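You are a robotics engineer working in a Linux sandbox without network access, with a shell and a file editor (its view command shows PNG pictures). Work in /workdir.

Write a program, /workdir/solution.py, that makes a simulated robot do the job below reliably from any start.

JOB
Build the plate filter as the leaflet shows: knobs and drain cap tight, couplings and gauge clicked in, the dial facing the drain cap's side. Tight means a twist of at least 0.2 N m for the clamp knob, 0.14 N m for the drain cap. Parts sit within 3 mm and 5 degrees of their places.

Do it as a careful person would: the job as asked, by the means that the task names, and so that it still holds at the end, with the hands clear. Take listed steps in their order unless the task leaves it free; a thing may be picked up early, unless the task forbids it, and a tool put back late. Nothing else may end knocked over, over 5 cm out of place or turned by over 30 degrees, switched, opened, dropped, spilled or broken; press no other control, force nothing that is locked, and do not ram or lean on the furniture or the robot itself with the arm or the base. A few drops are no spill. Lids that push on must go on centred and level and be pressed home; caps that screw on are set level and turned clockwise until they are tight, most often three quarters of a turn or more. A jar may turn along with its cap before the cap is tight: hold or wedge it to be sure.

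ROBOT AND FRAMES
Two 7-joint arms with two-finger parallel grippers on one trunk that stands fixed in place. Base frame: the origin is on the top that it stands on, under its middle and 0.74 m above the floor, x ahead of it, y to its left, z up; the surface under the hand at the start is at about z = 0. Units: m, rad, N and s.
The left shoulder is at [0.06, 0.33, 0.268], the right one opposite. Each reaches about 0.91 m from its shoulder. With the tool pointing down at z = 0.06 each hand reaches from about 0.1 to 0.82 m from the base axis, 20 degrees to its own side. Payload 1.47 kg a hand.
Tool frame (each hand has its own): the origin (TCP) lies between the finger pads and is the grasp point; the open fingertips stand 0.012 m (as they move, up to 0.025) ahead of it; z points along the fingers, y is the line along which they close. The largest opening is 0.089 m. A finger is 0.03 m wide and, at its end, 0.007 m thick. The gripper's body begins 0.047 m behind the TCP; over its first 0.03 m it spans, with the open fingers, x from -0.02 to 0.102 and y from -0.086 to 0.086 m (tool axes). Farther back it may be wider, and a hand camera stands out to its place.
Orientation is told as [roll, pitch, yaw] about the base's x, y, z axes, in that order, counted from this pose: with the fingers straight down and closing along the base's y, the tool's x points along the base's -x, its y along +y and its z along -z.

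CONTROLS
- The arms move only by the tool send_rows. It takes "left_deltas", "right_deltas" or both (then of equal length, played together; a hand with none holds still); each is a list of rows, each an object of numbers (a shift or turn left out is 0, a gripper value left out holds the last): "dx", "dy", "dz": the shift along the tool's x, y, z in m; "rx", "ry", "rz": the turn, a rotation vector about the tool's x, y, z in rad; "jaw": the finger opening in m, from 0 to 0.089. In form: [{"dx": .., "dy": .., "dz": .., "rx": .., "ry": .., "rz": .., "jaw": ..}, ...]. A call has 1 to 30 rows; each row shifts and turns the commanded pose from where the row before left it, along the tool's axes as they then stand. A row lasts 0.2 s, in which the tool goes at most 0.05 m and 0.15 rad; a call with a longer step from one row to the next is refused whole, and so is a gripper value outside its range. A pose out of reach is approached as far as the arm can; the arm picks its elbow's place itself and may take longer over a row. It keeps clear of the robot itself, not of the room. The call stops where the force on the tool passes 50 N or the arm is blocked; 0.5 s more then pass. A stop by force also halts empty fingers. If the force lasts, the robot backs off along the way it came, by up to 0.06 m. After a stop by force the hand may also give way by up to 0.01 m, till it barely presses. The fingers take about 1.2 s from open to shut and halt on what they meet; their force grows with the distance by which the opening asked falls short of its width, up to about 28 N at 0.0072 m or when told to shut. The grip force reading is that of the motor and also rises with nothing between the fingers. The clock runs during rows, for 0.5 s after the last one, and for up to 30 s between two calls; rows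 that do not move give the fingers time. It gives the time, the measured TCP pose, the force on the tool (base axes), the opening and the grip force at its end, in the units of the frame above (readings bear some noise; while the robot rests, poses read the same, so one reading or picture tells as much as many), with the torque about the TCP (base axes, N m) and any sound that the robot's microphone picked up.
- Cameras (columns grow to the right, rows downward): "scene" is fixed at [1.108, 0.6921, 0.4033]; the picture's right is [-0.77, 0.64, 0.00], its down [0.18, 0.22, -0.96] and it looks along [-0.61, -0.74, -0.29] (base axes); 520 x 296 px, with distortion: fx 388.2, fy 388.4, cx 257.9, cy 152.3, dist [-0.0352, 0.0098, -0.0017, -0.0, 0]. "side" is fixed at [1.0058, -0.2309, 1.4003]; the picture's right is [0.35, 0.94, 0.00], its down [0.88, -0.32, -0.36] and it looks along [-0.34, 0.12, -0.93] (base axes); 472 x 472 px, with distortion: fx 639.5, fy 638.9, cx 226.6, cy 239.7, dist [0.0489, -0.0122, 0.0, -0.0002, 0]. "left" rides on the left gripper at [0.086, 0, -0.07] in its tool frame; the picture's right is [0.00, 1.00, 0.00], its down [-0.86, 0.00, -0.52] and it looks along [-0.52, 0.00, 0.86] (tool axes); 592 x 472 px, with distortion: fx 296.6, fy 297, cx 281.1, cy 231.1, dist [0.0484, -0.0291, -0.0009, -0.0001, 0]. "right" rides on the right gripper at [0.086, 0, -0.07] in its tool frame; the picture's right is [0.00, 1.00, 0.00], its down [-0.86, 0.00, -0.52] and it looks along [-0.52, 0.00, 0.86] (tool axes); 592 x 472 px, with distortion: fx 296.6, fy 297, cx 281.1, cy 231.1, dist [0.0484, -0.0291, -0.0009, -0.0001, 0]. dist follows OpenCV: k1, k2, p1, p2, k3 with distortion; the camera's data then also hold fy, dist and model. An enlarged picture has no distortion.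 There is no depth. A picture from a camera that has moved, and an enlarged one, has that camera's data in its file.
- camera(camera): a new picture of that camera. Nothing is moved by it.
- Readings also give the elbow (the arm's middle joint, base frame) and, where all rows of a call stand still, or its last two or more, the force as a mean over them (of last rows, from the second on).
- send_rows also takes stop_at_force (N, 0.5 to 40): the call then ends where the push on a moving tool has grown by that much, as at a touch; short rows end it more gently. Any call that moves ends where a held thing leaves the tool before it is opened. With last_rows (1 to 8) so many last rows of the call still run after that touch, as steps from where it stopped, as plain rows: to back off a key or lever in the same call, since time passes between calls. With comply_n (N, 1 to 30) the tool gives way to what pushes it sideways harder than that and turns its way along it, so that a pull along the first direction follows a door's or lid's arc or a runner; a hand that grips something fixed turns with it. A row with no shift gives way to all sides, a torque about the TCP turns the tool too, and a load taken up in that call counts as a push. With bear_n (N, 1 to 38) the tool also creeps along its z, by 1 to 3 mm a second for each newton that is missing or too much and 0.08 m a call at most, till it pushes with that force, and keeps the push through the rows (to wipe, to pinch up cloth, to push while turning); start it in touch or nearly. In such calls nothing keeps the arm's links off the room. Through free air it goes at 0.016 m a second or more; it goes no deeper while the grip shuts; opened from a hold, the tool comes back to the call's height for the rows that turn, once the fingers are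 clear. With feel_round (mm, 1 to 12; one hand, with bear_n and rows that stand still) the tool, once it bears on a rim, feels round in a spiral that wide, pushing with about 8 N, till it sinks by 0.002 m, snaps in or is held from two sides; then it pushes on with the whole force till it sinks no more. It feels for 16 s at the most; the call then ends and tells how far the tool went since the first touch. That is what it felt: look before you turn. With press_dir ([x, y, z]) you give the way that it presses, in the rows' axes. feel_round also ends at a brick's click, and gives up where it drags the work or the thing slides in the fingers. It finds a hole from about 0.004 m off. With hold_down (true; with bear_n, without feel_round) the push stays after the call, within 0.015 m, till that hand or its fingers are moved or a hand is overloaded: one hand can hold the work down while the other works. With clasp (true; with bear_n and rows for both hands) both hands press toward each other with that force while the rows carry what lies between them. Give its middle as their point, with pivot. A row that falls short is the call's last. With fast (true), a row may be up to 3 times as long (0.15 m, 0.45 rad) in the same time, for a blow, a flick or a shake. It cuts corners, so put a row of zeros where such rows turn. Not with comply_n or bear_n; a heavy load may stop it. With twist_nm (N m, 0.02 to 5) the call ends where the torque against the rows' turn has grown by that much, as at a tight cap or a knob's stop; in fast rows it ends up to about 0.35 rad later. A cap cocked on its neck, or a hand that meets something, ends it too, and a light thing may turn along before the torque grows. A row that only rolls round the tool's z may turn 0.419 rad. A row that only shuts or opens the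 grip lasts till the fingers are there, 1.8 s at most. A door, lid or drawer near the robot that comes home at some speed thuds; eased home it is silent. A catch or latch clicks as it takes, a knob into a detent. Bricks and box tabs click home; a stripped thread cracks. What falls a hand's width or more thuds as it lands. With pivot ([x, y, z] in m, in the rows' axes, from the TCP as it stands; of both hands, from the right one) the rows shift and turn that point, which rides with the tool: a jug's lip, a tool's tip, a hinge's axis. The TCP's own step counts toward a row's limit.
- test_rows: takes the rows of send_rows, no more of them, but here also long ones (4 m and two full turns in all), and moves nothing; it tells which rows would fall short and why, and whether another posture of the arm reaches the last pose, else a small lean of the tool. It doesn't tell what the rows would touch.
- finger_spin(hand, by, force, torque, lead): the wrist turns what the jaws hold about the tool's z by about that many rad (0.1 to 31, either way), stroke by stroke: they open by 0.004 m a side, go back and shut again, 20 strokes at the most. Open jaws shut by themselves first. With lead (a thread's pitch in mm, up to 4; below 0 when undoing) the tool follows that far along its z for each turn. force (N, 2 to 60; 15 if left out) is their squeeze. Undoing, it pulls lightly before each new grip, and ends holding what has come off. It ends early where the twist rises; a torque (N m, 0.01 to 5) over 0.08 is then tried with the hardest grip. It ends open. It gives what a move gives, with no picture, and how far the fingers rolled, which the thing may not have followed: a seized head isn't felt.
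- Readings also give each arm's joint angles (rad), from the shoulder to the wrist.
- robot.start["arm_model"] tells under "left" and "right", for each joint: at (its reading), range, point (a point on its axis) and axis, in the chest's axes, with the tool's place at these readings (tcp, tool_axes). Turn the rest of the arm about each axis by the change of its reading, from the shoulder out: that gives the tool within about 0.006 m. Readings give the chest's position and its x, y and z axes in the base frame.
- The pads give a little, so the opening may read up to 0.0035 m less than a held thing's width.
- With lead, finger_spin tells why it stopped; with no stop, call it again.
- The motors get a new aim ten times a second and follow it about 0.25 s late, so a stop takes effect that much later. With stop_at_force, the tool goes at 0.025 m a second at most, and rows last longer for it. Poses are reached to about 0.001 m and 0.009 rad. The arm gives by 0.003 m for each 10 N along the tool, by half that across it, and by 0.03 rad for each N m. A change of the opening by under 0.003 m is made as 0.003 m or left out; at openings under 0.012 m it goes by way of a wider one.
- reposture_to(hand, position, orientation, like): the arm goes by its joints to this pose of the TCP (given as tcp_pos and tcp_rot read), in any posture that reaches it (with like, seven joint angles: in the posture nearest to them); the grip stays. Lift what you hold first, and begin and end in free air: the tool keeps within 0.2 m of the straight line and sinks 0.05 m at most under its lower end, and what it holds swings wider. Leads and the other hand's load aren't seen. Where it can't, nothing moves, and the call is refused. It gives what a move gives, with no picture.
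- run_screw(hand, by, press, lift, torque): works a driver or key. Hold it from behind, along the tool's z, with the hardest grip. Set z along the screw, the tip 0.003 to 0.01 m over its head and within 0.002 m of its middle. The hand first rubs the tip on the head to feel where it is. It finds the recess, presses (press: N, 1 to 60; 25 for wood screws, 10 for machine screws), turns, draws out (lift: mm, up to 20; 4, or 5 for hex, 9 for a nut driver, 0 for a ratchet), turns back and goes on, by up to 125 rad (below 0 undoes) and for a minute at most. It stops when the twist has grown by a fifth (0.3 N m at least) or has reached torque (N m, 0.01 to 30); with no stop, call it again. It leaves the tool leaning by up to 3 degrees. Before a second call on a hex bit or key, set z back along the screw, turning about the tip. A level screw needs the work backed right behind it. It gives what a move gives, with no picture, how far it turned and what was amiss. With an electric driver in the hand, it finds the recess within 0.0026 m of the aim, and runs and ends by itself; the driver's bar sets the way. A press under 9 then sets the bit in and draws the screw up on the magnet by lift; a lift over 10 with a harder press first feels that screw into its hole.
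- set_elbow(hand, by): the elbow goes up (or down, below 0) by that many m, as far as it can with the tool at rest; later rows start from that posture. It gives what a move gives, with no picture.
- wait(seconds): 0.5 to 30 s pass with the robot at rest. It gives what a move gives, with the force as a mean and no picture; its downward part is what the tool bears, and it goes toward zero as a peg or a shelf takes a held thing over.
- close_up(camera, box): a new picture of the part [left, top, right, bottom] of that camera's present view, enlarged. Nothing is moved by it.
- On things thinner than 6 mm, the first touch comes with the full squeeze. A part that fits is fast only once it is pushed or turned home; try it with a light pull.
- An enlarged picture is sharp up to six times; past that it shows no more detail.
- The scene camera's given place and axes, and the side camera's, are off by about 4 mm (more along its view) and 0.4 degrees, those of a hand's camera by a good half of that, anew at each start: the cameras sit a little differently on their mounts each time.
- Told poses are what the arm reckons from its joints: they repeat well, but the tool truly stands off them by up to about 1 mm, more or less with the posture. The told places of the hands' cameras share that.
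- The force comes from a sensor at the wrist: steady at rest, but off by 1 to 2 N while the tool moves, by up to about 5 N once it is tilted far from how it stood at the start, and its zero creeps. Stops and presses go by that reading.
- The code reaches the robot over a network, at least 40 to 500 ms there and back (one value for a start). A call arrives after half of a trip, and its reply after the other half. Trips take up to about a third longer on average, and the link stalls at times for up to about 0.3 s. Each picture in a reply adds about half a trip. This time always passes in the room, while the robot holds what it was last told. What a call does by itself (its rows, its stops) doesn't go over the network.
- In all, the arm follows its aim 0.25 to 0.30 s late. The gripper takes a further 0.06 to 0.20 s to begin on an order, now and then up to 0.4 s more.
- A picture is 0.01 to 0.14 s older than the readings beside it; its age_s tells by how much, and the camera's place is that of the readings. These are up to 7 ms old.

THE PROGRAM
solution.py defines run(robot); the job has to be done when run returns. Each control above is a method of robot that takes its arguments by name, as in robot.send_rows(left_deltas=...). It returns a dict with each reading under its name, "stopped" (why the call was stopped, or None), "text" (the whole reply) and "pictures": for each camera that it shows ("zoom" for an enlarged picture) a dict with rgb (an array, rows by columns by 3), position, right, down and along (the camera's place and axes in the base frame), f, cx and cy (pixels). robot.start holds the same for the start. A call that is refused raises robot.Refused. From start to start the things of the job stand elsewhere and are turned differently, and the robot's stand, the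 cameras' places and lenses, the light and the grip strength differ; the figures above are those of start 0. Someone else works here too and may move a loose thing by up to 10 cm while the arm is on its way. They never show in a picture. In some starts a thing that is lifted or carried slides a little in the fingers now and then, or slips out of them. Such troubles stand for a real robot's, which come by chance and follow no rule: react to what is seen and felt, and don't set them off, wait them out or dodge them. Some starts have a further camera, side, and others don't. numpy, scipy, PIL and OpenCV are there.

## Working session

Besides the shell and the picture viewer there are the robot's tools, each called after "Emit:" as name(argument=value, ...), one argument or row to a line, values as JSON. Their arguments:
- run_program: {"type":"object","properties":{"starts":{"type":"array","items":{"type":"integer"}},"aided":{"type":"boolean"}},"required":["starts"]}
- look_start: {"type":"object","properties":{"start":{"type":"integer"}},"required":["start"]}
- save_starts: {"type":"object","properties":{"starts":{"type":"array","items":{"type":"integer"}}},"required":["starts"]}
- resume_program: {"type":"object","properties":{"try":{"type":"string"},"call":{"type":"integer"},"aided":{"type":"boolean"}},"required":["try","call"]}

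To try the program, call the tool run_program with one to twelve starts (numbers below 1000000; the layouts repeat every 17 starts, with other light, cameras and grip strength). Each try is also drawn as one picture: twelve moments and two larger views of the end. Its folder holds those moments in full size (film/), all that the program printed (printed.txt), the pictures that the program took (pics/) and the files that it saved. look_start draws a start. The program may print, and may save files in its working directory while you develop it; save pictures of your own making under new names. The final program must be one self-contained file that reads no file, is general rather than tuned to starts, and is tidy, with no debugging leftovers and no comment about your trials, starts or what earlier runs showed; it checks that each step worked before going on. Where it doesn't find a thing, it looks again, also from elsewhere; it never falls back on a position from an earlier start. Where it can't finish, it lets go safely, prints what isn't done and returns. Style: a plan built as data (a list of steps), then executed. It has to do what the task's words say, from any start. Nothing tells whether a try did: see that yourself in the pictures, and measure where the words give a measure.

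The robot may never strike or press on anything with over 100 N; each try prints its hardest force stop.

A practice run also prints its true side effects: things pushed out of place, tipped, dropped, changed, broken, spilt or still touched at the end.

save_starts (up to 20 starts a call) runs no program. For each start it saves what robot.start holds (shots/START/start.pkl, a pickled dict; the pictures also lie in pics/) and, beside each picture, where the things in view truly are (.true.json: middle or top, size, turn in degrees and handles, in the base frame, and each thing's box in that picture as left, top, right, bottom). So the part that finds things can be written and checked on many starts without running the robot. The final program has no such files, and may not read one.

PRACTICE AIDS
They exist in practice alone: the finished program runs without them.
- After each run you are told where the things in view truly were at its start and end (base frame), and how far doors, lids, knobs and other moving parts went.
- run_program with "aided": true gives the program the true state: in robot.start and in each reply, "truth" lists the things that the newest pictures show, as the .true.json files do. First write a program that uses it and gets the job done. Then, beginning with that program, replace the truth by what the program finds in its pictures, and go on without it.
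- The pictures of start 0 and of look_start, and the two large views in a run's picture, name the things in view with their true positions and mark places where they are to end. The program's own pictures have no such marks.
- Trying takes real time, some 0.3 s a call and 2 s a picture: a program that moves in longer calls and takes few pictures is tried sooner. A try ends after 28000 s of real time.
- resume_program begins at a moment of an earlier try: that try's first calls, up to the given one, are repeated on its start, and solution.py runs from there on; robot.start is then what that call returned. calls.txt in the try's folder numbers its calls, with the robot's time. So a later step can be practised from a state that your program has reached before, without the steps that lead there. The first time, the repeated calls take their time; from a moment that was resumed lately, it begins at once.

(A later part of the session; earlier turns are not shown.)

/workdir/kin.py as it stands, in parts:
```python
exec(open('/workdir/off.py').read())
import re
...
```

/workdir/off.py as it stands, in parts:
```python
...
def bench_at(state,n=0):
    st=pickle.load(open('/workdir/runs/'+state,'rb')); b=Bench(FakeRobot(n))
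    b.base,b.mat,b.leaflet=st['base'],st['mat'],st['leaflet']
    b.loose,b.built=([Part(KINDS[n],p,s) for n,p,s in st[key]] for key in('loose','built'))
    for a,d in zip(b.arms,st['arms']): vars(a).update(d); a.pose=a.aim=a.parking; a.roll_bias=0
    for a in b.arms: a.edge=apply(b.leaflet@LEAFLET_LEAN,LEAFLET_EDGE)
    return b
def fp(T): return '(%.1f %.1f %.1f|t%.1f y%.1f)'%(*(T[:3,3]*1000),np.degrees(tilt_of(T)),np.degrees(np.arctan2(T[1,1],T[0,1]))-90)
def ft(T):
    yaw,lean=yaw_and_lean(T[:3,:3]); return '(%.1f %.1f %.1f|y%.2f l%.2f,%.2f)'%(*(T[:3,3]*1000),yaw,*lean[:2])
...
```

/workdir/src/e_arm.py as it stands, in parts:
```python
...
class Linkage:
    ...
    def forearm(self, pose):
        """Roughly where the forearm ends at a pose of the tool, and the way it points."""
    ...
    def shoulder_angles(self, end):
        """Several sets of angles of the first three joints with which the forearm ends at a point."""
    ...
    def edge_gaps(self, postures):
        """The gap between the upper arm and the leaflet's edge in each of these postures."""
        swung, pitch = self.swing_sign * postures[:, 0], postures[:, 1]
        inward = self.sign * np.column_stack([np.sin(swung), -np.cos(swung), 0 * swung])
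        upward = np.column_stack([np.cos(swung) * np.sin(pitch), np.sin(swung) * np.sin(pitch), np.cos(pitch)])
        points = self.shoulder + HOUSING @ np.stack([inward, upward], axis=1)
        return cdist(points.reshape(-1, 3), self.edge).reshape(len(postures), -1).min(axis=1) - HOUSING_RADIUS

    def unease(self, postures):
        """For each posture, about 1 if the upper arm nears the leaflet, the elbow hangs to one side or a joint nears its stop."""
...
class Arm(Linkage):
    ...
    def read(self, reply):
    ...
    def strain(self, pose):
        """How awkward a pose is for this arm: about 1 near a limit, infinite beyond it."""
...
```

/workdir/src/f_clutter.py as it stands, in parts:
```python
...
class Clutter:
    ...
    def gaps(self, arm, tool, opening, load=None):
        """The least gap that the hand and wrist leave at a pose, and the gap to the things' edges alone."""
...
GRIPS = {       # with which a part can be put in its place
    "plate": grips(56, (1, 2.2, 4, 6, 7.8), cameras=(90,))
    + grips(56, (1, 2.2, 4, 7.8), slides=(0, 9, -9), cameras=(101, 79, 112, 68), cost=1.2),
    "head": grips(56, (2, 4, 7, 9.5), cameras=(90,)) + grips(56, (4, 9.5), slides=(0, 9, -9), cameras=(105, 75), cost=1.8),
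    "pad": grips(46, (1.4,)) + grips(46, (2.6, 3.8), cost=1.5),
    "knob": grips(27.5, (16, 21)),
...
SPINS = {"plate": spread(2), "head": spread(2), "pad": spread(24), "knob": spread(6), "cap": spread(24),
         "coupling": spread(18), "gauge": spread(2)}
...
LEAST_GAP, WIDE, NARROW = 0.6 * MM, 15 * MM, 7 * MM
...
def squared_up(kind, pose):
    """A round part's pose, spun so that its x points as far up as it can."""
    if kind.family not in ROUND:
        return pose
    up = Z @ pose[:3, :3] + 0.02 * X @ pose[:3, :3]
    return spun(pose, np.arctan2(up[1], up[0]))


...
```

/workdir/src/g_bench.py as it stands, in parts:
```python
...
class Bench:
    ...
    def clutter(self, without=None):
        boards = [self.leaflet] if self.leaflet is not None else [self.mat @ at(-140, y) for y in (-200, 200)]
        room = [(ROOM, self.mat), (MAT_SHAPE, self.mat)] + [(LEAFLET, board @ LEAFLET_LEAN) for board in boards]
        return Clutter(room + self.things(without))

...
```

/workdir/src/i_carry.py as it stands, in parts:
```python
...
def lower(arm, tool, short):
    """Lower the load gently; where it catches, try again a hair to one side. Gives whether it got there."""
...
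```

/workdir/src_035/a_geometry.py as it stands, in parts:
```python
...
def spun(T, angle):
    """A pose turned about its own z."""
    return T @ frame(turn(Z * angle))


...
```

```bash
cd /workdir && cat src/j_fasten.py src/k_plan.py; cat trace.py.txt; cat tb.py off.py
```

```text
# ---------------------------------------------------------------- screwing down and pressing home

PITCH = 1.25 * MM
KNOB_TWIST, CAP_TWIST = 0.36, 0.26      # N m, with a margin over what counts as tight
KNOB_GRIP = GRIPS["knob"][0]
FLAT = np.pi / 3


def roll(arm, angle, step=0.349, **options):
    """Turn the hand about its own z. Gives False if the twist ended that early."""
    count = int(np.ceil(abs(angle) / step - 1e-6))
    aim = spun(arm.aim, angle)
    if count and not arm.send([{"rz": angle / count}] * count, **options):
        return False
    if apart(aim, arm.pose)[0] < 1.7 * MM:
        arm.aim = aim
    return True


def upright_on(seat, pose):
    """A pose on a seat's axis, with the height and the turn of another."""
    return frame(axes_from(Z, pose[:3, 1]), (*seat[:2, 3], pose[2, 3]))


def knob_tool(arm, knob, wanted_roll):
    """The pose that holds a knob across its flats with the wrist rolled no less than wanted, and least so."""
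    tools = [spun(knob.pose, spin) @ KNOB_GRIP.tool for spin in SPINS["knob"]]
    return min(tools, key=lambda tool: (arm.roll_at(tool) - wanted_roll) % (2 * np.pi))


def turn_knob(bench, arm, knob, angle, limit, step):
    """Turn a knob clockwise by up to an angle, in one stroke. Gives whether it resisted with the twist given."""
    tool = knob_tool(arm, knob, max(-ROLL_LIMIT, min(-angle / 2 - FLAT / 2, arm.roll - FLAT)))
    if apart(tool, arm.pose)[0] < 4 * MM:
        roll(arm, FLAT * np.round((arm.roll_at(tool) - arm.roll) / FLAT))
        arm.settle(tool)
    else:
        reach_down(bench, arm, tool, KNOB_GRIP.width + WIDE, 0.022)
    zero, before = arm.twist, arm.pose
    arm.set_jaw(KNOB_GRIP.width - 8 * MM)
    if abs(arm.opening - KNOB_GRIP.width) > 3.5 * MM:
        raise Trouble("the fingers missed the knob")
    free = roll(arm, min(angle, ROLL_LIMIT - arm.roll), step, twist_nm=max(limit - (arm.twist - zero), 0.05))
    resisted = not free or arm.twist - zero > 0.8 * limit
    turned = (yaw_and_lean(before[:3, :3])[0] - yaw_and_lean(arm.pose[:3, :3])[0] + 0.2) % (2 * np.pi) - 0.2
    knob.pose = raised(spun(knob.pose, -turned), -PITCH * turned / (2 * np.pi))
    arm.set_jaw(KNOB_GRIP.width + 10 * MM)
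    return resisted


def measure_knob(bench, arm, knob, seat):
    """See how far down a knob is on its rod, and how it is turned."""
    withdraw(arm, KNOB_GRIP.width + WIDE, 0.03)
    confirm_seated(bench, arm, knob, bench.base @ seat)
    knob.pose = upright_on(bench.base @ seat, knob.pose)


def start_knob(bench, kind, seat):
    """Set a knob on its rod and run it down till it is nearly on the head."""
    knob = in_seat(bench, kind, seat)
    if knob is None:
        arm = bring(bench, kind, seat).put.arm
        roll(arm, FLAT * np.floor((ROLL_LIMIT - arm.roll) / FLAT), bear_n=3)
        knob = Part(kind, upright_on(bench.base @ seat, arm.pose @ arm.load.pose))
        knob.pose[2, 3] = (bench.base @ seat)[2, 3] - 0.8 * PITCH
        bench.built.append(knob)
        arm.load = None
        arm.set_jaw(KNOB_GRIP.width + 10 * MM)
    else:
        arm = bench.nearest_arm(knob.middle)
    goal = bench.base[2, 3] + (HEAD_SEAT + HEAD_THICKNESS + 0.9) * MM
    for _ in range(3):
        resisted = False
        while not resisted and knob.pose[2, 3] > goal + 0.15 * MM:
            angle = (knob.pose[2, 3] - goal) / PITCH * 2 * np.pi
            resisted = turn_knob(bench, arm, knob, min(angle, 5 * FLAT), 0.3, 0.349)
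        measure_knob(bench, arm, knob, seat)
        if knob.pose[2, 3] < goal + 1.2 * MM:
            return knob
    raise Trouble("the knob does not run down its rod")


def tighten_knobs(bench, kind, seats):
    """Tighten the two knobs by turns, so that the head stays level, till both resist."""
    knobs = [bench.built_at(kind, seat) or start_knob(bench, kind, seat) for seat in seats]
    arm = bench.arm_for(knobs[-1].middle)
    firm = 0
    for knob in itertools.islice(itertools.cycle(knobs[::-1]), 36):
        firm = firm + 1 if turn_knob(bench, arm, knob, 2.1, KNOB_TWIST, 0.15) else 0
        if firm == 3:
            break
    else:
        raise Trouble("the knobs do not get tight")
    for knob, seat in zip(knobs, seats):
        measure_knob(bench, arm, knob, seat)
        if knob.pose[2, 3] > bench.base[2, 3] + (HEAD_SEAT + HEAD_THICKNESS + 2) * MM:
            raise Trouble("a knob is stuck above the head")


def cap_stroke(bench, cap):
    """The arm and the longest clear run of tool poses, a clockwise turn of the cap, that the stack leaves room for."""
    clutter, best = bench.clutter(cap), (None, [], np.inf)
    for arm, hold in itertools.product(bench.arms, CAP_TURNING_GRIPS):
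        run = []
        for spin in np.arange(1.5, -1.51, -0.1):
            tool = frame(bench.base[:3, :3] @ turn(Z * spin), cap.pose[:3, 3]) @ hold.tool
            clear = arm.strain(tool) < 1.3 and clutter.gaps(arm, tool, hold.width + NARROW)[0] > 3 * MM
            run = run + [tool] if clear and (not run or abs(arm.roll_at(tool) - arm.roll_at(run[-1])) < 1) else []
            cost = hold.cost + 8 / max(len(run), 0.1) + max(map(arm.strain, run[::4]), default=0)
            if len(run) > 3 and cost < best[2]:
                best = arm, run, cost
    if best[0] is None:
        raise Trouble("there is no room to turn the drain cap")
    return best[:2]


CAP_TURNING_GRIPS = [grip(25.7, h, lean=lean, camera=camera, cost=0.1 * abs(h - 6) + 0.01 * lean)
                     for lean, h in ((0, 7), (12, 7), (20, 7), (28, 7), (36, 7)) for camera in (0, 180)]


def tighten_cap(bench, kind, seat):
    """Turn the cap down stroke by stroke, with the hand leaning away from the stack, till it resists twice over."""
    cap, width = seated(bench, kind, seat), CAP_TURNING_GRIPS[0].width
    cap.pose = upright_on(bench.base @ seat, cap.pose)
    arm, run = cap_stroke(bench, cap)
    bench.go(arm, raised(run[0], 0.03), width + WIDE, run[::3])
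    change = check_base(bench, arm, cap.middle)
    run = [change @ tool for tool in run]
    reach_down(bench, arm, run[0], width + NARROW, 0.03)
    firm, turned = 0, 0.0
    while firm < 2:
        if turned > 10 * np.pi:
            raise Trouble("the drain cap does not get tight")
        zero = arm.twist
        arm.set_jaw(width - 8 * MM)
        if abs(arm.opening - width) > 3 * MM:
            raise Trouble("the fingers missed the drain cap")
        free = arm.move(*(raised(tool, -MM) for tool in run[1:]), twist_nm=max(CAP_TWIST - (arm.twist - zero), 0.05))
        firm = 0 if free else firm + 1
        arm.set_jaw(width + NARROW)
        reached = min(range(len(run)), key=lambda k: apart(run[k], arm.pose)[1])
        turned += 0.1 * max(reached, 1)
        run = [raised(tool, -0.1 * reached * PITCH / (2 * np.pi)) for tool in run]
        if firm < 2:
            arm.move(*run[reached::-1])
    withdraw(arm, width + NARROW)
    confirm_seated(bench, arm, cap, bench.base @ seat)


PRESS_FORCE = 46
GIVE_DOWN, GIVE_ACROSS = 0.6 * MM, 0.15 * MM      # by which the arm yields for each newton
PRESS_GRIPS = {"coupling": grip(12, 28.2), "gauge": grip(0, 74)}      # fingertips on the collar, astride the barb; on the rim
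DIAL_GRIP = grip(18.2, 54, camera=90)


def hold_from_above(bench, part, grip, spins):
    """The easiest hold of either arm on a part that stands in its seat."""
    pose, clutter = upright_on(part.pose, part.pose), bench.clutter(part)
    holds = [hold for arm in bench.arms if (hold := best_hold(clutter, arm, grip, pose, spins, (NARROW,)))]
    if not holds:
        raise Trouble(f"there is no clear way down to the {part.kind.name}")
    return min(holds, key=lambda hold: hold.cost + 0.5 * hold.arm.parked())


def push_straight(arm, home):
    """Push down, harder step by step, till there is a click, and ease off. Gives whether there was, and how far above home.

    The arm bends sideways and the hand tips under the load, which would jam the part: each step takes that back.
    """
    tip, level = frame(p=Z * fingertip(arm.opening)), np.array([1, 1, 0])
    rest, start, told, zero, lead = arm.pose, arm.pose @ tip, arm.pose, arm.force, 0 * X
    for _ in range(16):
        force, now = arm.force - zero, apply(arm.pose, tip[:3, 3])
        if "snap" in arm.reply["text"] or force[2] > PRESS_FORCE - 2:
            break
        drift = (0.3 * (now - start[:3, 3]) - force * GIVE_ACROSS) * level
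        lead = lead - 0.4 * drift
        goal = frame(home[:3, :3], now + lead - drift - Z * GIVE_DOWN * min(5, PRESS_FORCE - force[2])) @ inverse(tip)
        told = told @ inverse(arm.pose) @ goal
        if not arm.send([row_between(arm.pose, goal)]):
            told = arm.pose
            break
    clicked, height = "snap" in arm.reply["text"], arm.height_over(home)
    arm.aim = told
    arm.move(raised(rest, 2 * MM), shift=0.02)
    return clicked, height


def press_home(bench, kind, seat):
    """Press a plugged-in part down with the fingertips till it clicks, or is as deep as its seat lets it go."""
    part, grip = seated(bench, kind, seat), PRESS_GRIPS[kind.family]
    hold = hold_from_above(bench, part, grip, spread(12))
    arm, astride = hold.arm, kind.family == "coupling"
    bench.go(arm, raised(hold.tool, 0.03), astride * (grip.width + WIDE))
    if astride:
        check_base(bench, arm, part.middle)
    seat = bench.base @ seat
    home = frame(hold.tool[:3, :3], seat[:3, 3] + Z * grip.tool[2, 3])
    above = raised(home, max(part.pose[2, 3] - seat[2, 3], 0) + 4 * MM)
    reach_down(bench, arm, above, astride * (grip.width + WIDE), 0.024)
    arm.set_jaw(grip.width)
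    arm.move(raised(home, -7 * MM), shift=3 * MM, stop_at_force=TOUCH)
    if arm.height_over(home) < -3.5 * MM:
        bench.built.remove(part)
        raise Astray(f"the {kind.name} is not in its socket")
    clicked, depth = push_straight(arm, home)
    withdraw(arm, astride * (grip.width + NARROW))
    part.pose = upright_on(seat, raised(part.pose, seat[2, 3] + depth - part.pose[2, 3]))
    if not clicked or abs(depth) > 2.5 * MM:
        confirm_seated(bench, arm, part, seat)
        if depth > 1.5 * MM:
            raise Trouble(f"the {kind.name} has not clicked in")


def dial_error(bench, gauge):
    """By how much the dial is turned, anticlockwise, from facing the drain's side."""
    x, y, _ = gauge.pose[:3, 0] @ bench.base[:3, :3]
    return np.arctan2(y, x)


def face_dial(bench, kind, seat):
    """Turn the gauge in its socket till its dial faces the drain's side."""
    for allowed in (0.03, 0.04, 0.05, 0.06):
        fit_part(bench, kind, seat)
        gauge = bench.built_at(kind, seat)
        error = dial_error(bench, gauge)
        if abs(error) < allowed:
            return
        hold = hold_from_above(bench, gauge, DIAL_GRIP, spread(2))
        arm = hold.arm
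        reach_down(bench, arm, hold.tool, DIAL_GRIP.width + WIDE)
        arm.set_jaw(DIAL_GRIP.width - 4 * MM)
        before = arm.roll
        roll(arm, np.clip(error, -ROLL_LIMIT - arm.roll, ROLL_LIMIT - arm.roll), 0.1, twist_nm=0.25)
        gauge.pose = spun(gauge.pose, before - arm.roll)
        withdraw(arm, DIAL_GRIP.width + WIDE)
    raise Trouble("the dial won't face the drain cap's side")


# ---------------------------------------------------------------- the plan

HEAD_SEAT = PEDESTAL_TOP + 5 * LAYER
ATTEMPTS = 6


def seat_at(x, y, z):
    return frame(p=np.array([x, y, z]) * MM)


@dataclass
class Step:
    outcome: str
    action: callable
    part: str = None
    seat: np.ndarray = None

    def do(self, bench):
        self.action(bench, *((KINDS[self.part], self.seat) if self.part else ()))


def make_plan():
    """The leaflet's steps. Seats are told from the base: x toward the drain, y along the rods."""
    plan = [Step("bench surveyed", Bench.survey)]
    layers = (("feed", "coarse"), ("drain", "coarse"), ("feed", "fine"), ("drain", "fine"), ("feed", "fine"))
    for k, (plate, pad) in enumerate(layers):
        height = PEDESTAL_TOP + k * LAYER
        plan += [Step(f"layer {k + 1}: {plate} plate on the rods", fit_part, f"{plate} plate", seat_at(0, 0, height)),
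                 Step(f"layer {k + 1}: {pad} pad in its plate", fit_part, f"{pad} pad", seat_at(0, 0, height + PLATE_FLOOR))]
    rods = np.array([seat_at(0, side * ROD_SPAN, ROD_TOP - 2.5) for side in (-1, 1)])
    red, blue = (seat_at(PORT_X, side * PORT_SPAN, PORT_TOP - PLUG) for side in (-1, 1))
    gauge = seat_at(0, 0, HEAD_SEAT + HEAD_TOP - PLUG)
    return plan + [
        Step("head on the stack", fit_part, "head", seat_at(0, 0, HEAD_SEAT)),
        Step("first knob on its rod", start_knob, "knob", rods[0]),
        Step("second knob on its rod", start_knob, "knob", rods[1]),
        Step("knobs tight", tighten_knobs, "knob", rods),
        Step("drain cap on the drain", fit_part, "drain cap", seat_at(PORT_X, 0, BASE_TOP + 3)),
        Step("drain cap tight", tighten_cap, "drain cap", seat_at(PORT_X, 0, BASE_TOP + 1.5)),
        Step("red coupling in its port", fit_part, "red coupling", red),
        Step("red coupling clicked in", press_home, "red coupling", red),
        Step("blue coupling in its port", fit_part, "blue coupling", blue),
        Step("blue coupling clicked in", press_home, "blue coupling", blue),
        Step("gauge in the head", fit_part, "gauge", gauge),
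        Step("dial toward the drain cap's side", face_dial, "gauge", gauge),
        Step("gauge clicked in", press_home, "gauge", gauge),
        Step("dial still toward the drain cap's side", face_dial, "gauge", gauge),
    ]


def execute(bench, step):
    """Do a step, trying again after trouble. Gives whether it is done."""
    for _ in range(ATTEMPTS):
        trouble = trouble_with(step.do, bench)
        if trouble is None:
            return True
        print(f"{step.outcome}: {trouble}")
        if further := trouble_with(clear_hands, bench, trouble):
            trouble_with(clear_hands, bench, further)
        if isinstance(trouble, Hopeless):
            break
    return False


def run(robot):
    bench, plan = Bench(robot), make_plan()
    done = list(itertools.takewhile(lambda step: execute(bench, step), plan))
    if bench.base is not None:
        for arm in bench.arms:
            trouble_with(bench.park, arm)
    left = [step.outcome for step in plan[len(done):]]
    print("Not done: " + "; ".join(left) if left else "The plate filter is built.")
import sys,glob,time,pickle,os,functools,traceback,copy
np.set_printoptions(precision=4,suppress=True,linewidth=200)
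_out=open('dbg.txt','w'); _T0=time.time()
class _S: moves=[]; calls=0; clock=0; depth=0; truth=[]; nfit=0; pics=0
def P(*a): print('%4d %5.0f %4.0f'%(_S.calls,_S.clock,time.time()-_T0),' '*_S.depth+' '.join(str(x) for x in a),file=_out,flush=True)
def fp(T):
    return '(%.1f %.1f %.1f|t%.1f y%.1f)'%(*(T[:3,3]*1000),np.degrees(tilt_of(T)),np.degrees(np.arctan2(T[1,1],T[0,1]))-90)
def ft(T):
    yaw,lean=yaw_and_lean(T[:3,:3]); return '(%.1f %.1f %.1f|y%.3f l%.3f,%.3f)'%(*(T[:3,3]*1000),yaw,*lean[:2])
def _extra(l): return [x[:330] for x in l['text'].split('\n') if x and not x.startswith(('left','right','chest','clock'))]
def show(a,tag=''):
    l=a.reply; h=a.side
    ex=[x[:330] for x in l['text'].split('\n') if x and not x.startswith(('left','right','chest','clock'))]
    ex=[x.split('; the commanded')[0].replace('the force on the tool changed by as much as was asked','FORCE') for x in ex]
    P(f"{tag} {h[0]}{ft(a.pose)} r{a.roll:.2f} q3 {a.joints[2]:.1f} g{a.edge_gaps(a.joints[None])[0]*1000:.0f} F{a.force} T{a.twist} w{a.opening*1000:.1f}",ex or '')
class Counted:
    def __init__(s,robot,calls=0): s.r=robot; s.start=robot.start; s.Refused=robot.Refused; _S.calls=calls
    def __getattr__(s,n):
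        f=getattr(s.r,n)
        def g(**k):
            _S.calls+=1
            r=f(**k); _S.clock=r.get('clock',_S.clock)
            if n=='set_elbow': P('ELBOW',k['hand'],r[k['hand']+'_elbow'],r[k['hand']+'_joint angles'],_extra(r))
            if n in('send_rows','reposture_to'): _S.moves.append((_S.calls,n,k,{h:r[h+'_joint angles'] for h in('left','right')},r['clock']))
            if n=='close_up': _S.pics+=1
            if n=='test_rows' and 'fall short' in r['text']: P('TEST',r['text'][:300])
            if n=='reposture_to': P('REPOSTURE',sys._getframe(4).f_code.co_name,k['hand'][0],np.round(r[k['hand']+'_joint angles'],2).tolist(),'off like %.2f'%np.abs(np.array(k['like'])-r[k['hand']+'_joint angles']).max(),_extra(r) or '')
            return r
        return g
def truth_of(robot,cam='scene'): return robot.camera(camera=cam).get('truth',[])
def near(T,p):
    t=min(T,key=lambda t:np.linalg.norm(np.array(t['centre'])-p)); return {k:v for k,v in t.items() if k not in('box','size')}
def _wrap(owner,name,after=None,before=None):
    f=getattr(owner,name) if owner else globals()[name]
    @functools.wraps(f)
    def g(*a,**k):
        if before: before(*a,**k)
        _S.depth+=1; t=time.process_time()
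        try: r=f(*a,**k)
        finally: _S.depth-=1
        if after: after(r,time.process_time()-t,*a,**k)
        return r
    if owner: setattr(owner,name,g)
    else: globals()[name]=g
def _draw(v,shape,pose):
    im=v.rgb.copy(); m=EdgeMatch(shape,pose,v,0.001)
    if m.count:
        px,_=v.project(apply(pose,m.points)); vote=m.pull(pose,0.0003)[2]
        for p,w in zip(px,vote): cv2.circle(im,tuple(int(round(x)) for x in p),1,(0,255,255) if w>0.4 else (255,0,255),-1)
    return im
os.makedirs('fits',exist_ok=True)
def _keep(tag,shape,pose,views,score):
    cv2.imwrite('fits/%04d_%s_%s.jpg'%(_S.calls,tag.replace(' ','_'),('%.2f'%score)[2:]),np.hstack([_draw(v,shape,pose) for v in views[:3]])[...,::-1])
def _fit(r,t,shape,pose,views,*a,**k):
    who=sys._getframe(2).f_code.co_name
    if who=='<genexpr>': who=sys._getframe(3).f_code.co_name
    if who in('check_load','check_base','recover_base') or who=='calibrate':
        d=(apply(r[0],shape.middle)-apply(pose,shape.middle))*1000; rv=np.degrees(rotvec_of(r[0][:3,:3]@pose[:3,:3].T))
        P(who,'%.2f'%r[1],fp(r[0]),'d',d.round(1),'rot',rv.round(1)); _keep(who,shape,r[0],views,r[1])
_wrap(None,'fit',_fit)
def _measure(r,t,kind,guess,views,*a,**k):
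    who=sys._getframe(2).f_code.co_name
    if who=='<genexpr>': who=sys._getframe(3).f_code.co_name
    if who in('examine','sight'):
        P(who,kind.name,'%.2f'%r.score,fp(r.pose),'d',((r.middle-apply(guess,kind.shape.middle))*1000).round(1),'nv',len(views)); _keep(who+kind.name,kind.shape,r.pose,views,r.score)
_wrap(None,'measure',_measure)
def _send(r,t,a,rows,**k):
    if k or not r or VERBOSE or (len(rows)==1 and list(rows[0])==['jaw'] and rows[0]['jaw']<a.opening-0.001) or any(w in a.reply['text'] for w in ('heard','leant')) or sys._getframe(2).f_code.co_name=='push_straight': show(a,'send%d %s'%(len(rows),{x:(round(float(y),2) if np.isscalar(y) else '') for x,y in k.items()} or ''))
VERBOSE=False
_wrap(Arm,'send',_send)
def _route(r,t,*a):
    if r:
        h=lambda h:'%s%s c%.2f r%.1f o%.0f'%(h.arm.side[0],ft(h.tool),h.cost,h.arm.roll_at(h.tool),h.opening*1000)
        P('ROUTE' if r.final else 'DETOUR',r.part.kind.name,fp(r.part.pose),'pick',h(r.pick),'put',h(r.put),'g%.2f cpu%.1f'%(r.pick.grip.cost,t))
_wrap(None,'best_route',_route)
def _stock(r,t,b,views):
    P('stock cpu%.1f'%t,'MISSING',[k.name for k in b.missing()],'; '.join('%s %.2f %s'%(p.kind.name,p.score,fp(p.pose)) for p in b.loose))
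    vs=[copy.copy(v) for v in views]
    for v in vs: v.maps=v.labels=v.tones=None; v.in_the_way=[]
    pickle.dump(([vars(v) for v in vs],b.base,b.leaflet),open('stock%04d.pkl'%_S.calls,'wb'))
_wrap(Bench,'take_stock',_stock)
_wrap(Bench,'calibrate',lambda r,t,b,a:P('mount',(a.mount_error[:3,3]*1000).round(1),np.degrees(rotvec_of(a.mount_error[:3,:3])).round(2),a.gains))
_wrap(None,'find_leaflet',lambda r,t,*a:P('leaflet',r is not None and fp(r),'cpu%.1f'%t))
_wrap(None,'find_base',lambda r,t,*a:P('find_base',r[0] is not None and fp(r[0]),r[1]))
_wrap(None,'clear_hands',before=lambda b,tr:P('TROUBLE',repr(tr)))
def _isat(r,t,a,pose):
    if not r: P('MISSED',a.side,ft(pose),'by',np.array(apart(a.pose,pose)),ft(a.pose),a.joints,a.reply['text'][:200].replace('\n',' | '))
_wrap(Arm,'is_at',_isat)
def _settle(r,t,a,pose,finely=False):
    if finely: P('settled',((a.pose[:3,3]-pose[:3,3])*1000).round(2),'%.4f'%apart(a.pose,pose)[1],'q3 %.2f'%a.joints[2])
_wrap(Arm,'settle',_settle)
def _pol(r,t,part,views,*a,**k):
    if sys._getframe(2).f_code.co_name=='examine': P('polished',r.kind.name,'%.2f'%r.score,fp(r.pose),'cpu%.1f'%t)
_wrap(None,'polished',_pol)
_wrap(None,'push_straight',lambda r,t,*a:P('PUSH',r))
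def checkpoint(b,k):
    st=dict(calls=_S.calls,base=b.base,mat=b.mat,leaflet=b.leaflet,loose=[(p.kind.name,p.pose,p.score) for p in b.loose],built=[(p.kind.name,p.pose,p.score) for p in b.built],
            arms=[dict(mount_error=a.mount_error,gains=a.gains,jaw=a.jaw) for a in b.arms])
    pickle.dump(st,open('step%02d.pkl'%k,'wb')); pickle.dump(_S.moves,open('moves.pkl','wb'))
def restore(b,st):
    b.base,b.mat,b.leaflet=st['base'],st['mat'],st['leaflet']
    b.loose,b.built=([Part(KINDS[n],p,s) for n,p,s in st[key]] for key in('loose','built'))
    for a,d in zip(b.arms,st['arms']): vars(a).update(d); a.edge=apply(b.leaflet@LEAFLET_LEAN,LEAFLET_EDGE)
def resumed(robot):
    d=pickle.load(open('/workdir/shots/0/start.pkl','rb'))
    robot.start.setdefault('arm_model',d['arm_model'])
    robot.start.setdefault('pictures',{})
    for h in('left','right'): robot.start['pictures'].setdefault(h,d['pictures'][h])
def drive(robot,steps=None,state=None):
    st=state and pickle.load(open('/workdir/runs/'+state,'rb'))
    if st: resumed(robot)
    b=Bench(Counted(robot,st['calls'] if st else 0)); plan=make_plan()
    if st: restore(b,st)
    for k in steps if steps is not None else range(len(plan)):
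        checkpoint(b,k); P('=== STEP',k,plan[k].outcome)
        try:
            if not execute(b,plan[k]): P('GAVE UP'); break
        except Exception: P(traceback.format_exc()); print('CRASH',k); break
    else: checkpoint(b,k+1); P('=== DONE'); print('DONE')
    if steps is None:
        for a in b.arms: trouble_with(b.park,a)
    return b
# traced build: self-contained snapshot of src + trace, so src can be edited while it runs
import glob,sys
src=''.join(open(f).read() for f in sorted(glob.glob('/workdir/src/*.py')))
open('/workdir/solution.py','w').write(src+'\n'+open('/workdir/trace.py.txt').read()+'\nATTEMPTS=%s\ndef run(robot):\n    drive(robot%s)\n'%(sys.argv[1],','+sys.argv[2] if len(sys.argv)>2 else ''))
exec(open('/workdir/dev.py').read())
np.set_printoptions(precision=3,suppress=True,linewidth=200)
class FakeRobot:
    def __init__(s,n): s.start=pickle.load(open(f'/workdir/shots/{n}/start.pkl','rb'))
def bench_at(state,n=0):
    st=pickle.load(open('/workdir/runs/'+state,'rb')); b=Bench(FakeRobot(n))
    b.base,b.mat,b.leaflet=st['base'],st['mat'],st['leaflet']
    b.loose,b.built=([Part(KINDS[n],p,s) for n,p,s in st[key]] for key in('loose','built'))
    for a,d in zip(b.arms,st['arms']): vars(a).update(d); a.pose=a.aim=a.parking; a.roll_bias=0
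    for a in b.arms: a.edge=apply(b.leaflet@LEAFLET_LEAN,LEAFLET_EDGE)
    return b
def fp(T): return '(%.1f %.1f %.1f|t%.1f y%.1f)'%(*(T[:3,3]*1000),np.degrees(tilt_of(T)),np.degrees(np.arctan2(T[1,1],T[0,1]))-90)
def ft(T):
    yaw,lean=yaw_and_lean(T[:3,:3]); return '(%.1f %.1f %.1f|y%.2f l%.2f,%.2f)'%(*(T[:3,3]*1000),yaw,*lean[:2])
def fh(h): return '%s%s c%.2f g%.2f r%.1f o%.0f'%(h.arm.side[0],ft(h.tool),h.cost,h.grip.cost,h.arm.roll_at(h.tool),h.opening*1000)
def fr(r): return r and ('ROUTE ' if r.final else 'DETOUR ')+r.part.kind.name+fp(r.part.pose)+' pick '+fh(r.pick)+' put '+fh(r.put)+' to '+fp(r.seat)+' cost %.2f'%r.cost
```

```bash
cd /workdir && ls runs | tail -30; grep -n "ROUTE\|TROUBLE\|leaflet\|STEP\|DETOUR" runs/036_start12/dbg.txt | cut -c1-220 | head -50
```

```text
033_start14
033_start2
033_start3
033_start9
034_start1
034_start10
034_start11
034_start12
034_start13
034_start14
034_start2
034_start3
034_start5
034_start6
034_start7
034_start9
035_start12
035_start16
036_start0
036_start10
036_start11
036_start12
036_start13
036_start14
036_start15
036_start16
036_start4
036_start5
036_start7
036_start8
1:   0     0    0 === STEP 0 bench surveyed
33: 108   136  165 leaflet (302.1 62.7 0.0|t0.0 y10.5) cpu2.4
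35: 108   136  222 === STEP 1 layer 1: feed plate on the rods
36: 108   136  222 ROUTE feed plate (534.5 -216.8 15.6|t0.8 y-0.0) pick r(534.4 -216.5 38.7|y1.570 l-0.012,-0.007) c0.08 r-1.1 o71 put r(500.2 118.5 60.8|y1.570 l-0.000,-0.000) c0.27 r-0.7 o63 g0.00 cpu0.1
40: 115   165  246 ROUTE feed plate (535.0 -216.4 15.0|t0.0 y-0.2) pick r(535.0 -216.4 38.1|y1.568 l-0.000,-0.000) c0.08 r-1.4 o71 put r(500.2 118.5 60.8|y1.570 l-0.000,-0.000) c0.27 r-0.7 o63 g0.00 cpu0.0
49: 136   198  297 === STEP 2 layer 1: coarse pad in its plate
50: 136   198  297 ROUTE coarse pad (564.8 270.0 16.9|t1.7 y4.1) pick l(564.1 269.9 41.9|y-1.212 l0.005,-0.029) c0.43 r0.9 o61 put l(500.2 118.4 73.3|y-1.572 l-0.000,-0.000) c0.51 r1.0 o53 g0.00 cpu0.1
54: 146   212  311 ROUTE coarse pad (564.7 270.0 16.0|t0.0 y0.4) pick l(564.7 270.0 41.0|y-1.309 l0.000,0.000) c0.51 r1.3 o61 put l(500.2 118.4 73.3|y-1.572 l-0.000,-0.000) c0.51 r1.0 o53 g0.00 cpu0.0
62: 166   239  356 === STEP 3 layer 2: drain plate on the rods
63: 166   239  356 ROUTE drain plate (634.7 -216.7 14.7|t0.8 y0.1) pick r(634.5 -216.9 37.7|y1.573 l0.010,-0.010) c0.10 r-1.3 o71 put r(499.5 119.4 74.8|y1.572 l-0.000,-0.000) c0.24 r-0.7 o63 g0.00 cpu0.0
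67: 175   251  371 ROUTE drain plate (635.1 -216.6 15.3|t0.0 y-0.1) pick r(635.1 -216.6 38.4|y1.570 l-0.000,-0.000) c0.10 r-1.4 o71 put r(499.5 119.4 74.8|y1.572 l-0.000,-0.000) c0.24 r-0.7 o63 g0.00 cpu0.0
75: 197   284  438 === STEP 4 layer 2: coarse pad in its plate
91: 231   339  493 TROUBLE Trouble('there is no clear way to take the coarse pad to its place')
107: 263   388  551 TROUBLE Trouble('there is no clear way to take the coarse pad to its place')
126: 304   450  612 TROUBLE Trouble('there is no clear way to take the coarse pad to its place')
142: 336   500  665 TROUBLE Trouble('there is no clear way to take the coarse pad to its place')
158: 372   554  718 TROUBLE Trouble('there is no clear way to take the coarse pad to its place')
177: 413   615  778 TROUBLE Trouble('there is no clear way to take the coarse pad to its place')
```

```bash
cd /workdir && cat > /tmp/c1.py <<'E'
exec(open('/workdir/off.py').read())
b=bench_at('036_start12/step04.pkl',12)
print(fp(b.leaflet))
for p in b.loose:
    if p.kind.name=='coarse pad':
        print(fp(p.pose))
        cl=b.clutter(p); arm=b.arms[0]
        g=GRIPS['pad'][0]
        for s in SPINS['pad'][::2]:
            tool=spun(squared_up(p.kind,p.pose),s)@g.tool
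            end,way=arm.forearm(tool); ch=arm.shoulder_angles(end)
            print(ft(tool),'strain',arm.strain(tool),'stretch %.3f'%np.linalg.norm(end-arm.shoulder),'gap',cl.gaps(arm,tool,g.width+WIDE))
        print(ch); print(arm.edge_gaps(ch)*1000); print(arm.unease(ch))
        print(arm.model['range'])
        print(arm.edge)
E
python /tmp/c1.py
```

```text
(302.1 62.7 0.0|t0.0 y10.5)
(644.9 429.7 16.7|t1.8 y1.3)
(644.1 429.9 41.7|y-0.13 l-0.01,-0.03) strain inf stretch 0.510 gap (np.float64(0.011991264064809617), np.float64(0.014069989396270298))
(644.1 429.9 41.7|y0.39 l-0.01,-0.03) strain inf stretch 0.510 gap (np.float64(0.01149233265474734), np.float64(0.013994339877488602))
(644.1 429.9 41.7|y0.92 l-0.01,-0.03) strain inf stretch 0.510 gap (np.float64(0.01128051752241976), np.float64(0.014274470772779397))
(644.1 429.9 41.7|y1.44 l-0.01,-0.03) strain inf stretch 0.510 gap (np.float64(0.011335274503311947), np.float64(0.014840616396294306))
(644.1 429.9 41.7|y1.97 l-0.01,-0.03) strain inf stretch 0.510 gap (np.float64(0.011310198704246873), np.float64(0.015136615974719405))
(644.1 429.9 41.7|y2.49 l-0.01,-0.03) strain inf stretch 0.510 gap (np.float64(0.011621041827867388), np.float64(0.014486037402725745))
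(644.1 429.9 41.7|y3.01 l-0.01,-0.03) strain inf stretch 0.510 gap (np.float64(0.011991264064809617), np.float64(0.014069989396270298))
(644.1 429.9 41.7|y-2.75 l-0.01,-0.03) strain inf stretch 0.510 gap (np.float64(0.011492332654747344), np.float64(0.013994339877488602))
(644.1 429.9 41.7|y-2.22 l-0.01,-0.03) strain inf stretch 0.510 gap (np.float64(0.01128051752241976), np.float64(0.014274470772779397))
(644.1 429.9 41.7|y-1.70 l-0.01,-0.03) strain inf stretch 0.510 gap (np.float64(0.011335274503311947), np.float64(0.014840616396294306))
(644.1 429.9 41.7|y-1.18 l-0.01,-0.03) strain inf stretch 0.510 gap (np.float64(0.011310198704246873), np.float64(0.015136615974719405))
(644.1 429.9 41.7|y-0.65 l-0.01,-0.03) strain inf stretch 0.510 gap (np.float64(0.011621041827867388), np.float64(0.01448603740272575))
[[ 0.686  1.24  -1.35 ]
 [ 0.561  0.952 -1.05 ]
 [ 0.375  0.773 -0.75 ]
 [ 0.157  0.674 -0.45 ]
 [-0.076  0.63  -0.15 ]
 [-0.313  0.63   0.15 ]
 [-0.545  0.674  0.45 ]
 [-0.763  0.773  0.75 ]]
[-25.959  -5.592  -0.8    -5.869 -15.546 -30.066 -37.844 -34.239]
[29.369 11.812  7.118  8.557 14.265 25.978 33.872 31.372]
[[-3.054  3.054]
 [-2.025  2.059]
 [-3.054  3.054]
 [-0.052  3.159]
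 [-3.054  3.054]
 [-1.658  3.107]
 [-3.054  3.054]]
[[ 0.194 -0.171  0.257]
 [ 0.192 -0.157  0.257]
 [ 0.189 -0.143  0.257]
 [ 0.187 -0.13   0.257]
 [ 0.184 -0.116  0.257]
 [ 0.182 -0.102  0.257]
 [ 0.179 -0.088  0.257]
 [ 0.176 -0.074  0.257]
 [ 0.174 -0.061  0.257]
 [ 0.171 -0.047  0.257]
 [ 0.169 -0.033  0.257]
 [ 0.166 -0.019  0.257]
 [ 0.164 -0.006  0.257]
 [ 0.161  0.008  0.257]
 [ 0.159  0.022  0.257]
 [ 0.156  0.036  0.257]
 [ 0.154  0.049  0.257]
 [ 0.151  0.063  0.257]
 [ 0.148  0.077  0.257]
 [ 0.146  0.091  0.257]
 [ 0.143  0.105  0.257]
 [ 0.141  0.118  0.257]
 [ 0.138  0.132  0.257]
 [ 0.136  0.146  0.257]
 [ 0.133  0.16   0.257]
 [ 0.131  0.173  0.257]
 [ 0.128  0.187  0.257]
 [ 0.126  0.201  0.257]
 [ 0.123  0.215  0.257]
 [ 0.121  0.228  0.257]
 [ 0.118  0.242  0.257]]
```

```bash
cd /workdir && for d in runs/034_start* runs/035_start* runs/036_start*; do echo $d $(grep -h " leaflet " $d/dbg.txt | cut -c16-70); done; cat tt.py; ls runs/036_start12; python - <<'E'
import json,glob
for n in (12,0,16):
    for f in glob.glob(f'/workdir/shots/{n}/pics/*scene*.true.json'):
        d=json.load(open(f))
        for t in (d if isinstance(d,list) else d.get('things',d)):
            if 'leaf' in str(t).lower() or 'sheet' in str(t).lower(): print(n,t)
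E
```

```text
runs/034_start1 leaflet (289.8 10.9 0.0|t0.0 y1.5) cpu3.2
runs/034_start10 leaflet (338.0 -136.7 0.0|t0.0 y0.0) cpu3.1
runs/034_start11 leaflet (306.0 -41.5 0.0|t0.0 y4.6) cpu3.1
runs/034_start12 leaflet (309.8 30.7 0.0|t0.0 y10.4) cpu3.2
runs/034_start13 leaflet (304.7 31.5 0.0|t0.0 y9.0) cpu3.1
runs/034_start14 leaflet (333.2 -130.2 0.0|t0.0 y-1.3) cpu3.2
runs/034_start2 leaflet (256.6 3.3 0.0|t0.0 y0.0) cpu3.1
runs/034_start3 leaflet (313.1 -45.1 0.0|t0.0 y-4.4) cpu3.2
runs/034_start5 leaflet (322.2 -96.6 0.0|t0.0 y0.1) cpu3.1
runs/034_start6 leaflet (330.2 -159.4 0.0|t0.0 y-1.6) cpu3.1
runs/034_start7 leaflet (329.9 -87.4 0.0|t0.0 y-1.6) cpu3.1
runs/034_start9 leaflet (310.5 -72.1 0.0|t0.0 y2.7) cpu3.2
runs/035_start12 leaflet (306.5 45.2 0.0|t0.0 y10.8) cpu2.3
runs/035_start16 leaflet (315.7 -64.5 0.0|t0.0 y1.6) cpu2.3
runs/036_start0 leaflet (325.6 -128.0 0.0|t0.0 y4.5) cpu2.3
runs/036_start10 leaflet (338.0 -136.4 0.0|t0.0 y-1.6) cpu2.4
runs/036_start11 leaflet (294.2 -41.2 0.0|t0.0 y-0.0) cpu2.2
runs/036_start12 leaflet (302.1 62.7 0.0|t0.0 y10.5) cpu2.4
runs/036_start13 leaflet (304.9 31.9 0.0|t0.0 y8.9) cpu2.5
runs/036_start14 leaflet (334.4 -126.4 0.0|t0.0 y-0.1) cpu2.3
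runs/036_start15 leaflet (303.4 -12.0 0.0|t0.0 y1.4) cpu2.4
runs/036_start16 leaflet (313.9 -60.8 0.0|t0.0 y2.9) cpu2.4
runs/036_start4 leaflet (330.7 -112.2 0.0|t0.0 y-1.6) cpu2.3
runs/036_start5 leaflet (318.3 -103.8 0.0|t0.0 y-0.1) cpu2.3
runs/036_start7 leaflet (326.1 -87.6 0.0|t0.0 y-1.5) cpu2.3
runs/036_start8 leaflet (307.5 20.0 0.0|t0.0 y-7.6) cpu2.4
import json,glob,pickle
def truth(i):
    T={}
    for f in sorted(glob.glob(f'shots/{i}/pics/*.true.json')):
        for t in json.load(open(f))['things']:
            T[(t['name'],tuple(t['centre']))]=t
    return [T[k] for k in sorted(T)]
if __name__=='__main__':
  for i in range(17):
    d=pickle.load(open(f'shots/{i}/start.pkl','rb'))
    print('---',i,d['left_tcp_pos'],d['right_tcp_pos'],d['chest position'])
    seen=set()
    for t in truth(i):
        if 'pad' in t['name'] or 'plate' in t['name']:
            if t['name']!='feed plate' or t['name'] in seen: continue
            seen.add(t['name'])
        ex={k:v for k,v in t.items() if k not in('name','centre','size','yaw','tilt','foot_top_z','box')}
        print(' ',t['name'],t['centre'],t['yaw'],t['tilt'],t['foot_top_z'],t['size'] if i==0 or 'gauge' in t['name'] else '',ex or '')
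calls.txt
dbg.txt
film
film.png
fits
moves.pkl
pics
printed.txt
solution.py
step00.pkl
step01.pkl
step02.pkl
step03.pkl
step04.pkl
stock0108.pkl
```

```bash
cd /workdir && cat up.py; echo ------; cat up2.py; echo -----; grep -n "LEAFLET" src/*.py | cut -c1-200; sed -n '/def find_leaflet/,/^def /p' src/d_search.py
```

```text
exec(open('/workdir/ikk.py').read())
import re
np.set_printoptions(precision=3,suppress=True,linewidth=200)
def frames(side,q):
    m=d['arm_model'][side]; T=np.eye(4); out=[]
    for k in range(7):
        p,a=np.array(m['point'][k]),np.array(m['axis'][k])
        R=turn(a*(q[k]-m['at'][k])); T=T@frame(R,p-R@p); out.append(T)
    c=np.array(d['chest position'])
    S=np.array(m['point'][1]); ax2=np.array(m['axis'][1]); up=-np.array(m['axis'][2])
    if up[2]<0: up=-up
    side_=np.cross(up,unit(np.cross(ax2,up)))
    L=frame(axes_from(up,ax2),S)
    return shifted(out[1]@L,c)
def ik1(side,T,q3,ez):
    m=d['arm_model'][side]; lo,hi=np.array(m['range']).T
    def f(q):
        P,pts=fk(side,q); e=inverse(P)@T; return np.r_[e[:3,3]*5,rotvec_of(e[:3,:3]),q[2]-q3]
    S=np.array(m['point'][0]); w=apply(T,WRIST)-S; q1=np.sign(m['axis'][0][2])*np.arctan2(w[1],w[0])
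    best=None
    for q7 in (0,2,-2):
        for q5 in (0,1.2,-1.2):
            r=least_squares(f,[q1-q3,0.5,q3,1.5,q5,1,q7],bounds=(lo,hi),max_nfev=40)
            if r.cost<1e-6 and abs(fk(side,r.x)[1][3,2]-ez)<0.02: return r.x
    return None
rows=[]
import sys
for run in sorted(glob.glob('runs/03[234]_start*')):
    try: st=pickle.load(open(sorted(glob.glob(run+'/step*.pkl'))[-1],'rb'))
    except Exception: continue
    if st['leaflet'] is None: continue
    L=st['leaflet']@LEAFLET_LEAN; edge=apply(L,[(0,y,.297) for y in np.linspace(-.21,.21,43)])
    last=None
    for line in open(run+'/dbg.txt'):
        m=re.search(r' ([lr])\((\S+) (\S+) (\S+)\|y(\S+) l(\S+),(\S+)\) r\S+ q3 (\S+) e(\S+)',line)
        if not m: continue
        side={'l':'left','r':'right'}[m[1]]; v=list(map(float,m.groups()[1:])); ev='leant' in line
        if v[7]>0.47 and not ev and not run.endswith(('t12','t13')): continue
        if last is not None and np.abs(np.array(v[:3])-last).max()<25 and not ev: continue
        last=np.array(v[:3])
        T=frame(tool_axes(v[3],(v[4],v[5],0)),np.array(v[:3])*MM); q=ik1(side,T,v[6],v[7])
        if q is None:
            if ev: print('noik',line[:150])
            continue
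        e=apply(inverse(frames(side,q)),edge); rows.append((run,side,ev,q,e))
        if ev:
            k=np.argmin(np.hypot(e[:,0],e[:,1])+np.maximum(-e[:,2],0)); print(run,side,q,'nearest',e[k]*1000,re.search('up to \d+ N',line)[0])
pickle.dump(rows,open('/tmp/up.pkl','wb')); print(len(rows))
for s in('left','right'): print(np.round(d['arm_model'][s]['axis'],2).tolist(), frames(s,np.zeros(7)))
------
import pickle,numpy as np
np.set_printoptions(precision=2,suppress=True,linewidth=200)
rows=pickle.load(open('/tmp/up.pkl','rb'))
tri=np.array([(0,y,z) for z in np.linspace(0,200,41) for y in np.linspace(0,75*(1-z/200),12)])
out=[]
for run,side,ev,q,e in rows:
    e=e*1000*(1,-1 if side=='left' else 1,1); D=np.linalg.norm(e[:,None]-tri,axis=2).min(1); k=D.argmin(); out.append((D[k],run[5:],side,ev,q[:3],e[k]))
for o in sorted(out,key=lambda o:o[0])[:45]: print('%.0f'%o[0],*o[1:])
-----
src/b_shapes.py:229:BASE, MAT_SHAPE, ROOM, LEAFLET = base_shape(), mat_shape(), room_shape(), leaflet_shape()
src/b_shapes.py:230:LEAFLET_LEAN, LEAFLET_EDGE = frame(turn(-Y * np.radians(30))), np.array([(0, y, 297) for y in range(-210, 211, 14)]) * MM
src/d_search.py:241:    within = apply(LEAFLET_LEAN, np.array(within) * MM)
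src/g_bench.py:31:        room = [(ROOM, self.mat), (MAT_SHAPE, self.mat)] + [(LEAFLET, board @ LEAFLET_LEAN) for board in boards]
src/g_bench.py:194:            arm.edge = apply(self.leaflet @ LEAFLET_LEAN, LEAFLET_EDGE)
def find_leaflet(views, base):
    """The place of the leaflet's lower edge: light within the board's border, dark outside it. None if unseen."""
    along, up = np.linspace(-200, 200, 17), np.array([15, 40, 70, 100])
    within = [(0, y, 7) for y in along] + [(0, side * 204, h) for side in (-1, 1) for h in up]
    within = apply(LEAFLET_LEAN, np.array(within) * MM)
    around = np.array([(7, y, 0) for y in along] + [(x, side * 217, 0) for side in (-1, 1) for x in (0, -8, -16, -24)]) * MM
    points, signs = np.vstack([within, around]), np.repeat([1.0, -1.0], len(within))
    shifts = np.array(list(itertools.product(np.arange(-330, -125, 4), np.arange(-200, 201, 8), [-MAT_THICKNESS]))) * MM
    light = [cv2.morphologyEx(colour_mask(v, LIGHT), cv2.MORPH_CLOSE, np.ones((7, 7))) for v in views]
    best = (None, 0.45)
    for yaw in np.radians(np.arange(-24, 25, 1.5)):
        world = apply(base, (points @ turn(Z * yaw).T)[None] + shifts[:, None])
        votes, looks = np.zeros(world.shape[:2]), np.zeros(world.shape[:2])
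        for view, mask in zip(views, light):
            u, v = np.rint(view.project(world)[0]).astype(int).transpose(2, 0, 1)
            seen = (u >= 0) & (u < mask.shape[1]) & (v >= 0) & (v < mask.shape[0])
            votes[seen] += mask[v[seen], u[seen]] - 0.5
            looks += seen
        score = np.mean(2 * signs * votes / np.maximum(looks, 1), axis=1)
        if score.max() > best[1]:
            best = (base @ frame(turn(Z * yaw), shifts[np.argmax(score)]), score.max())
    return best[0]
```

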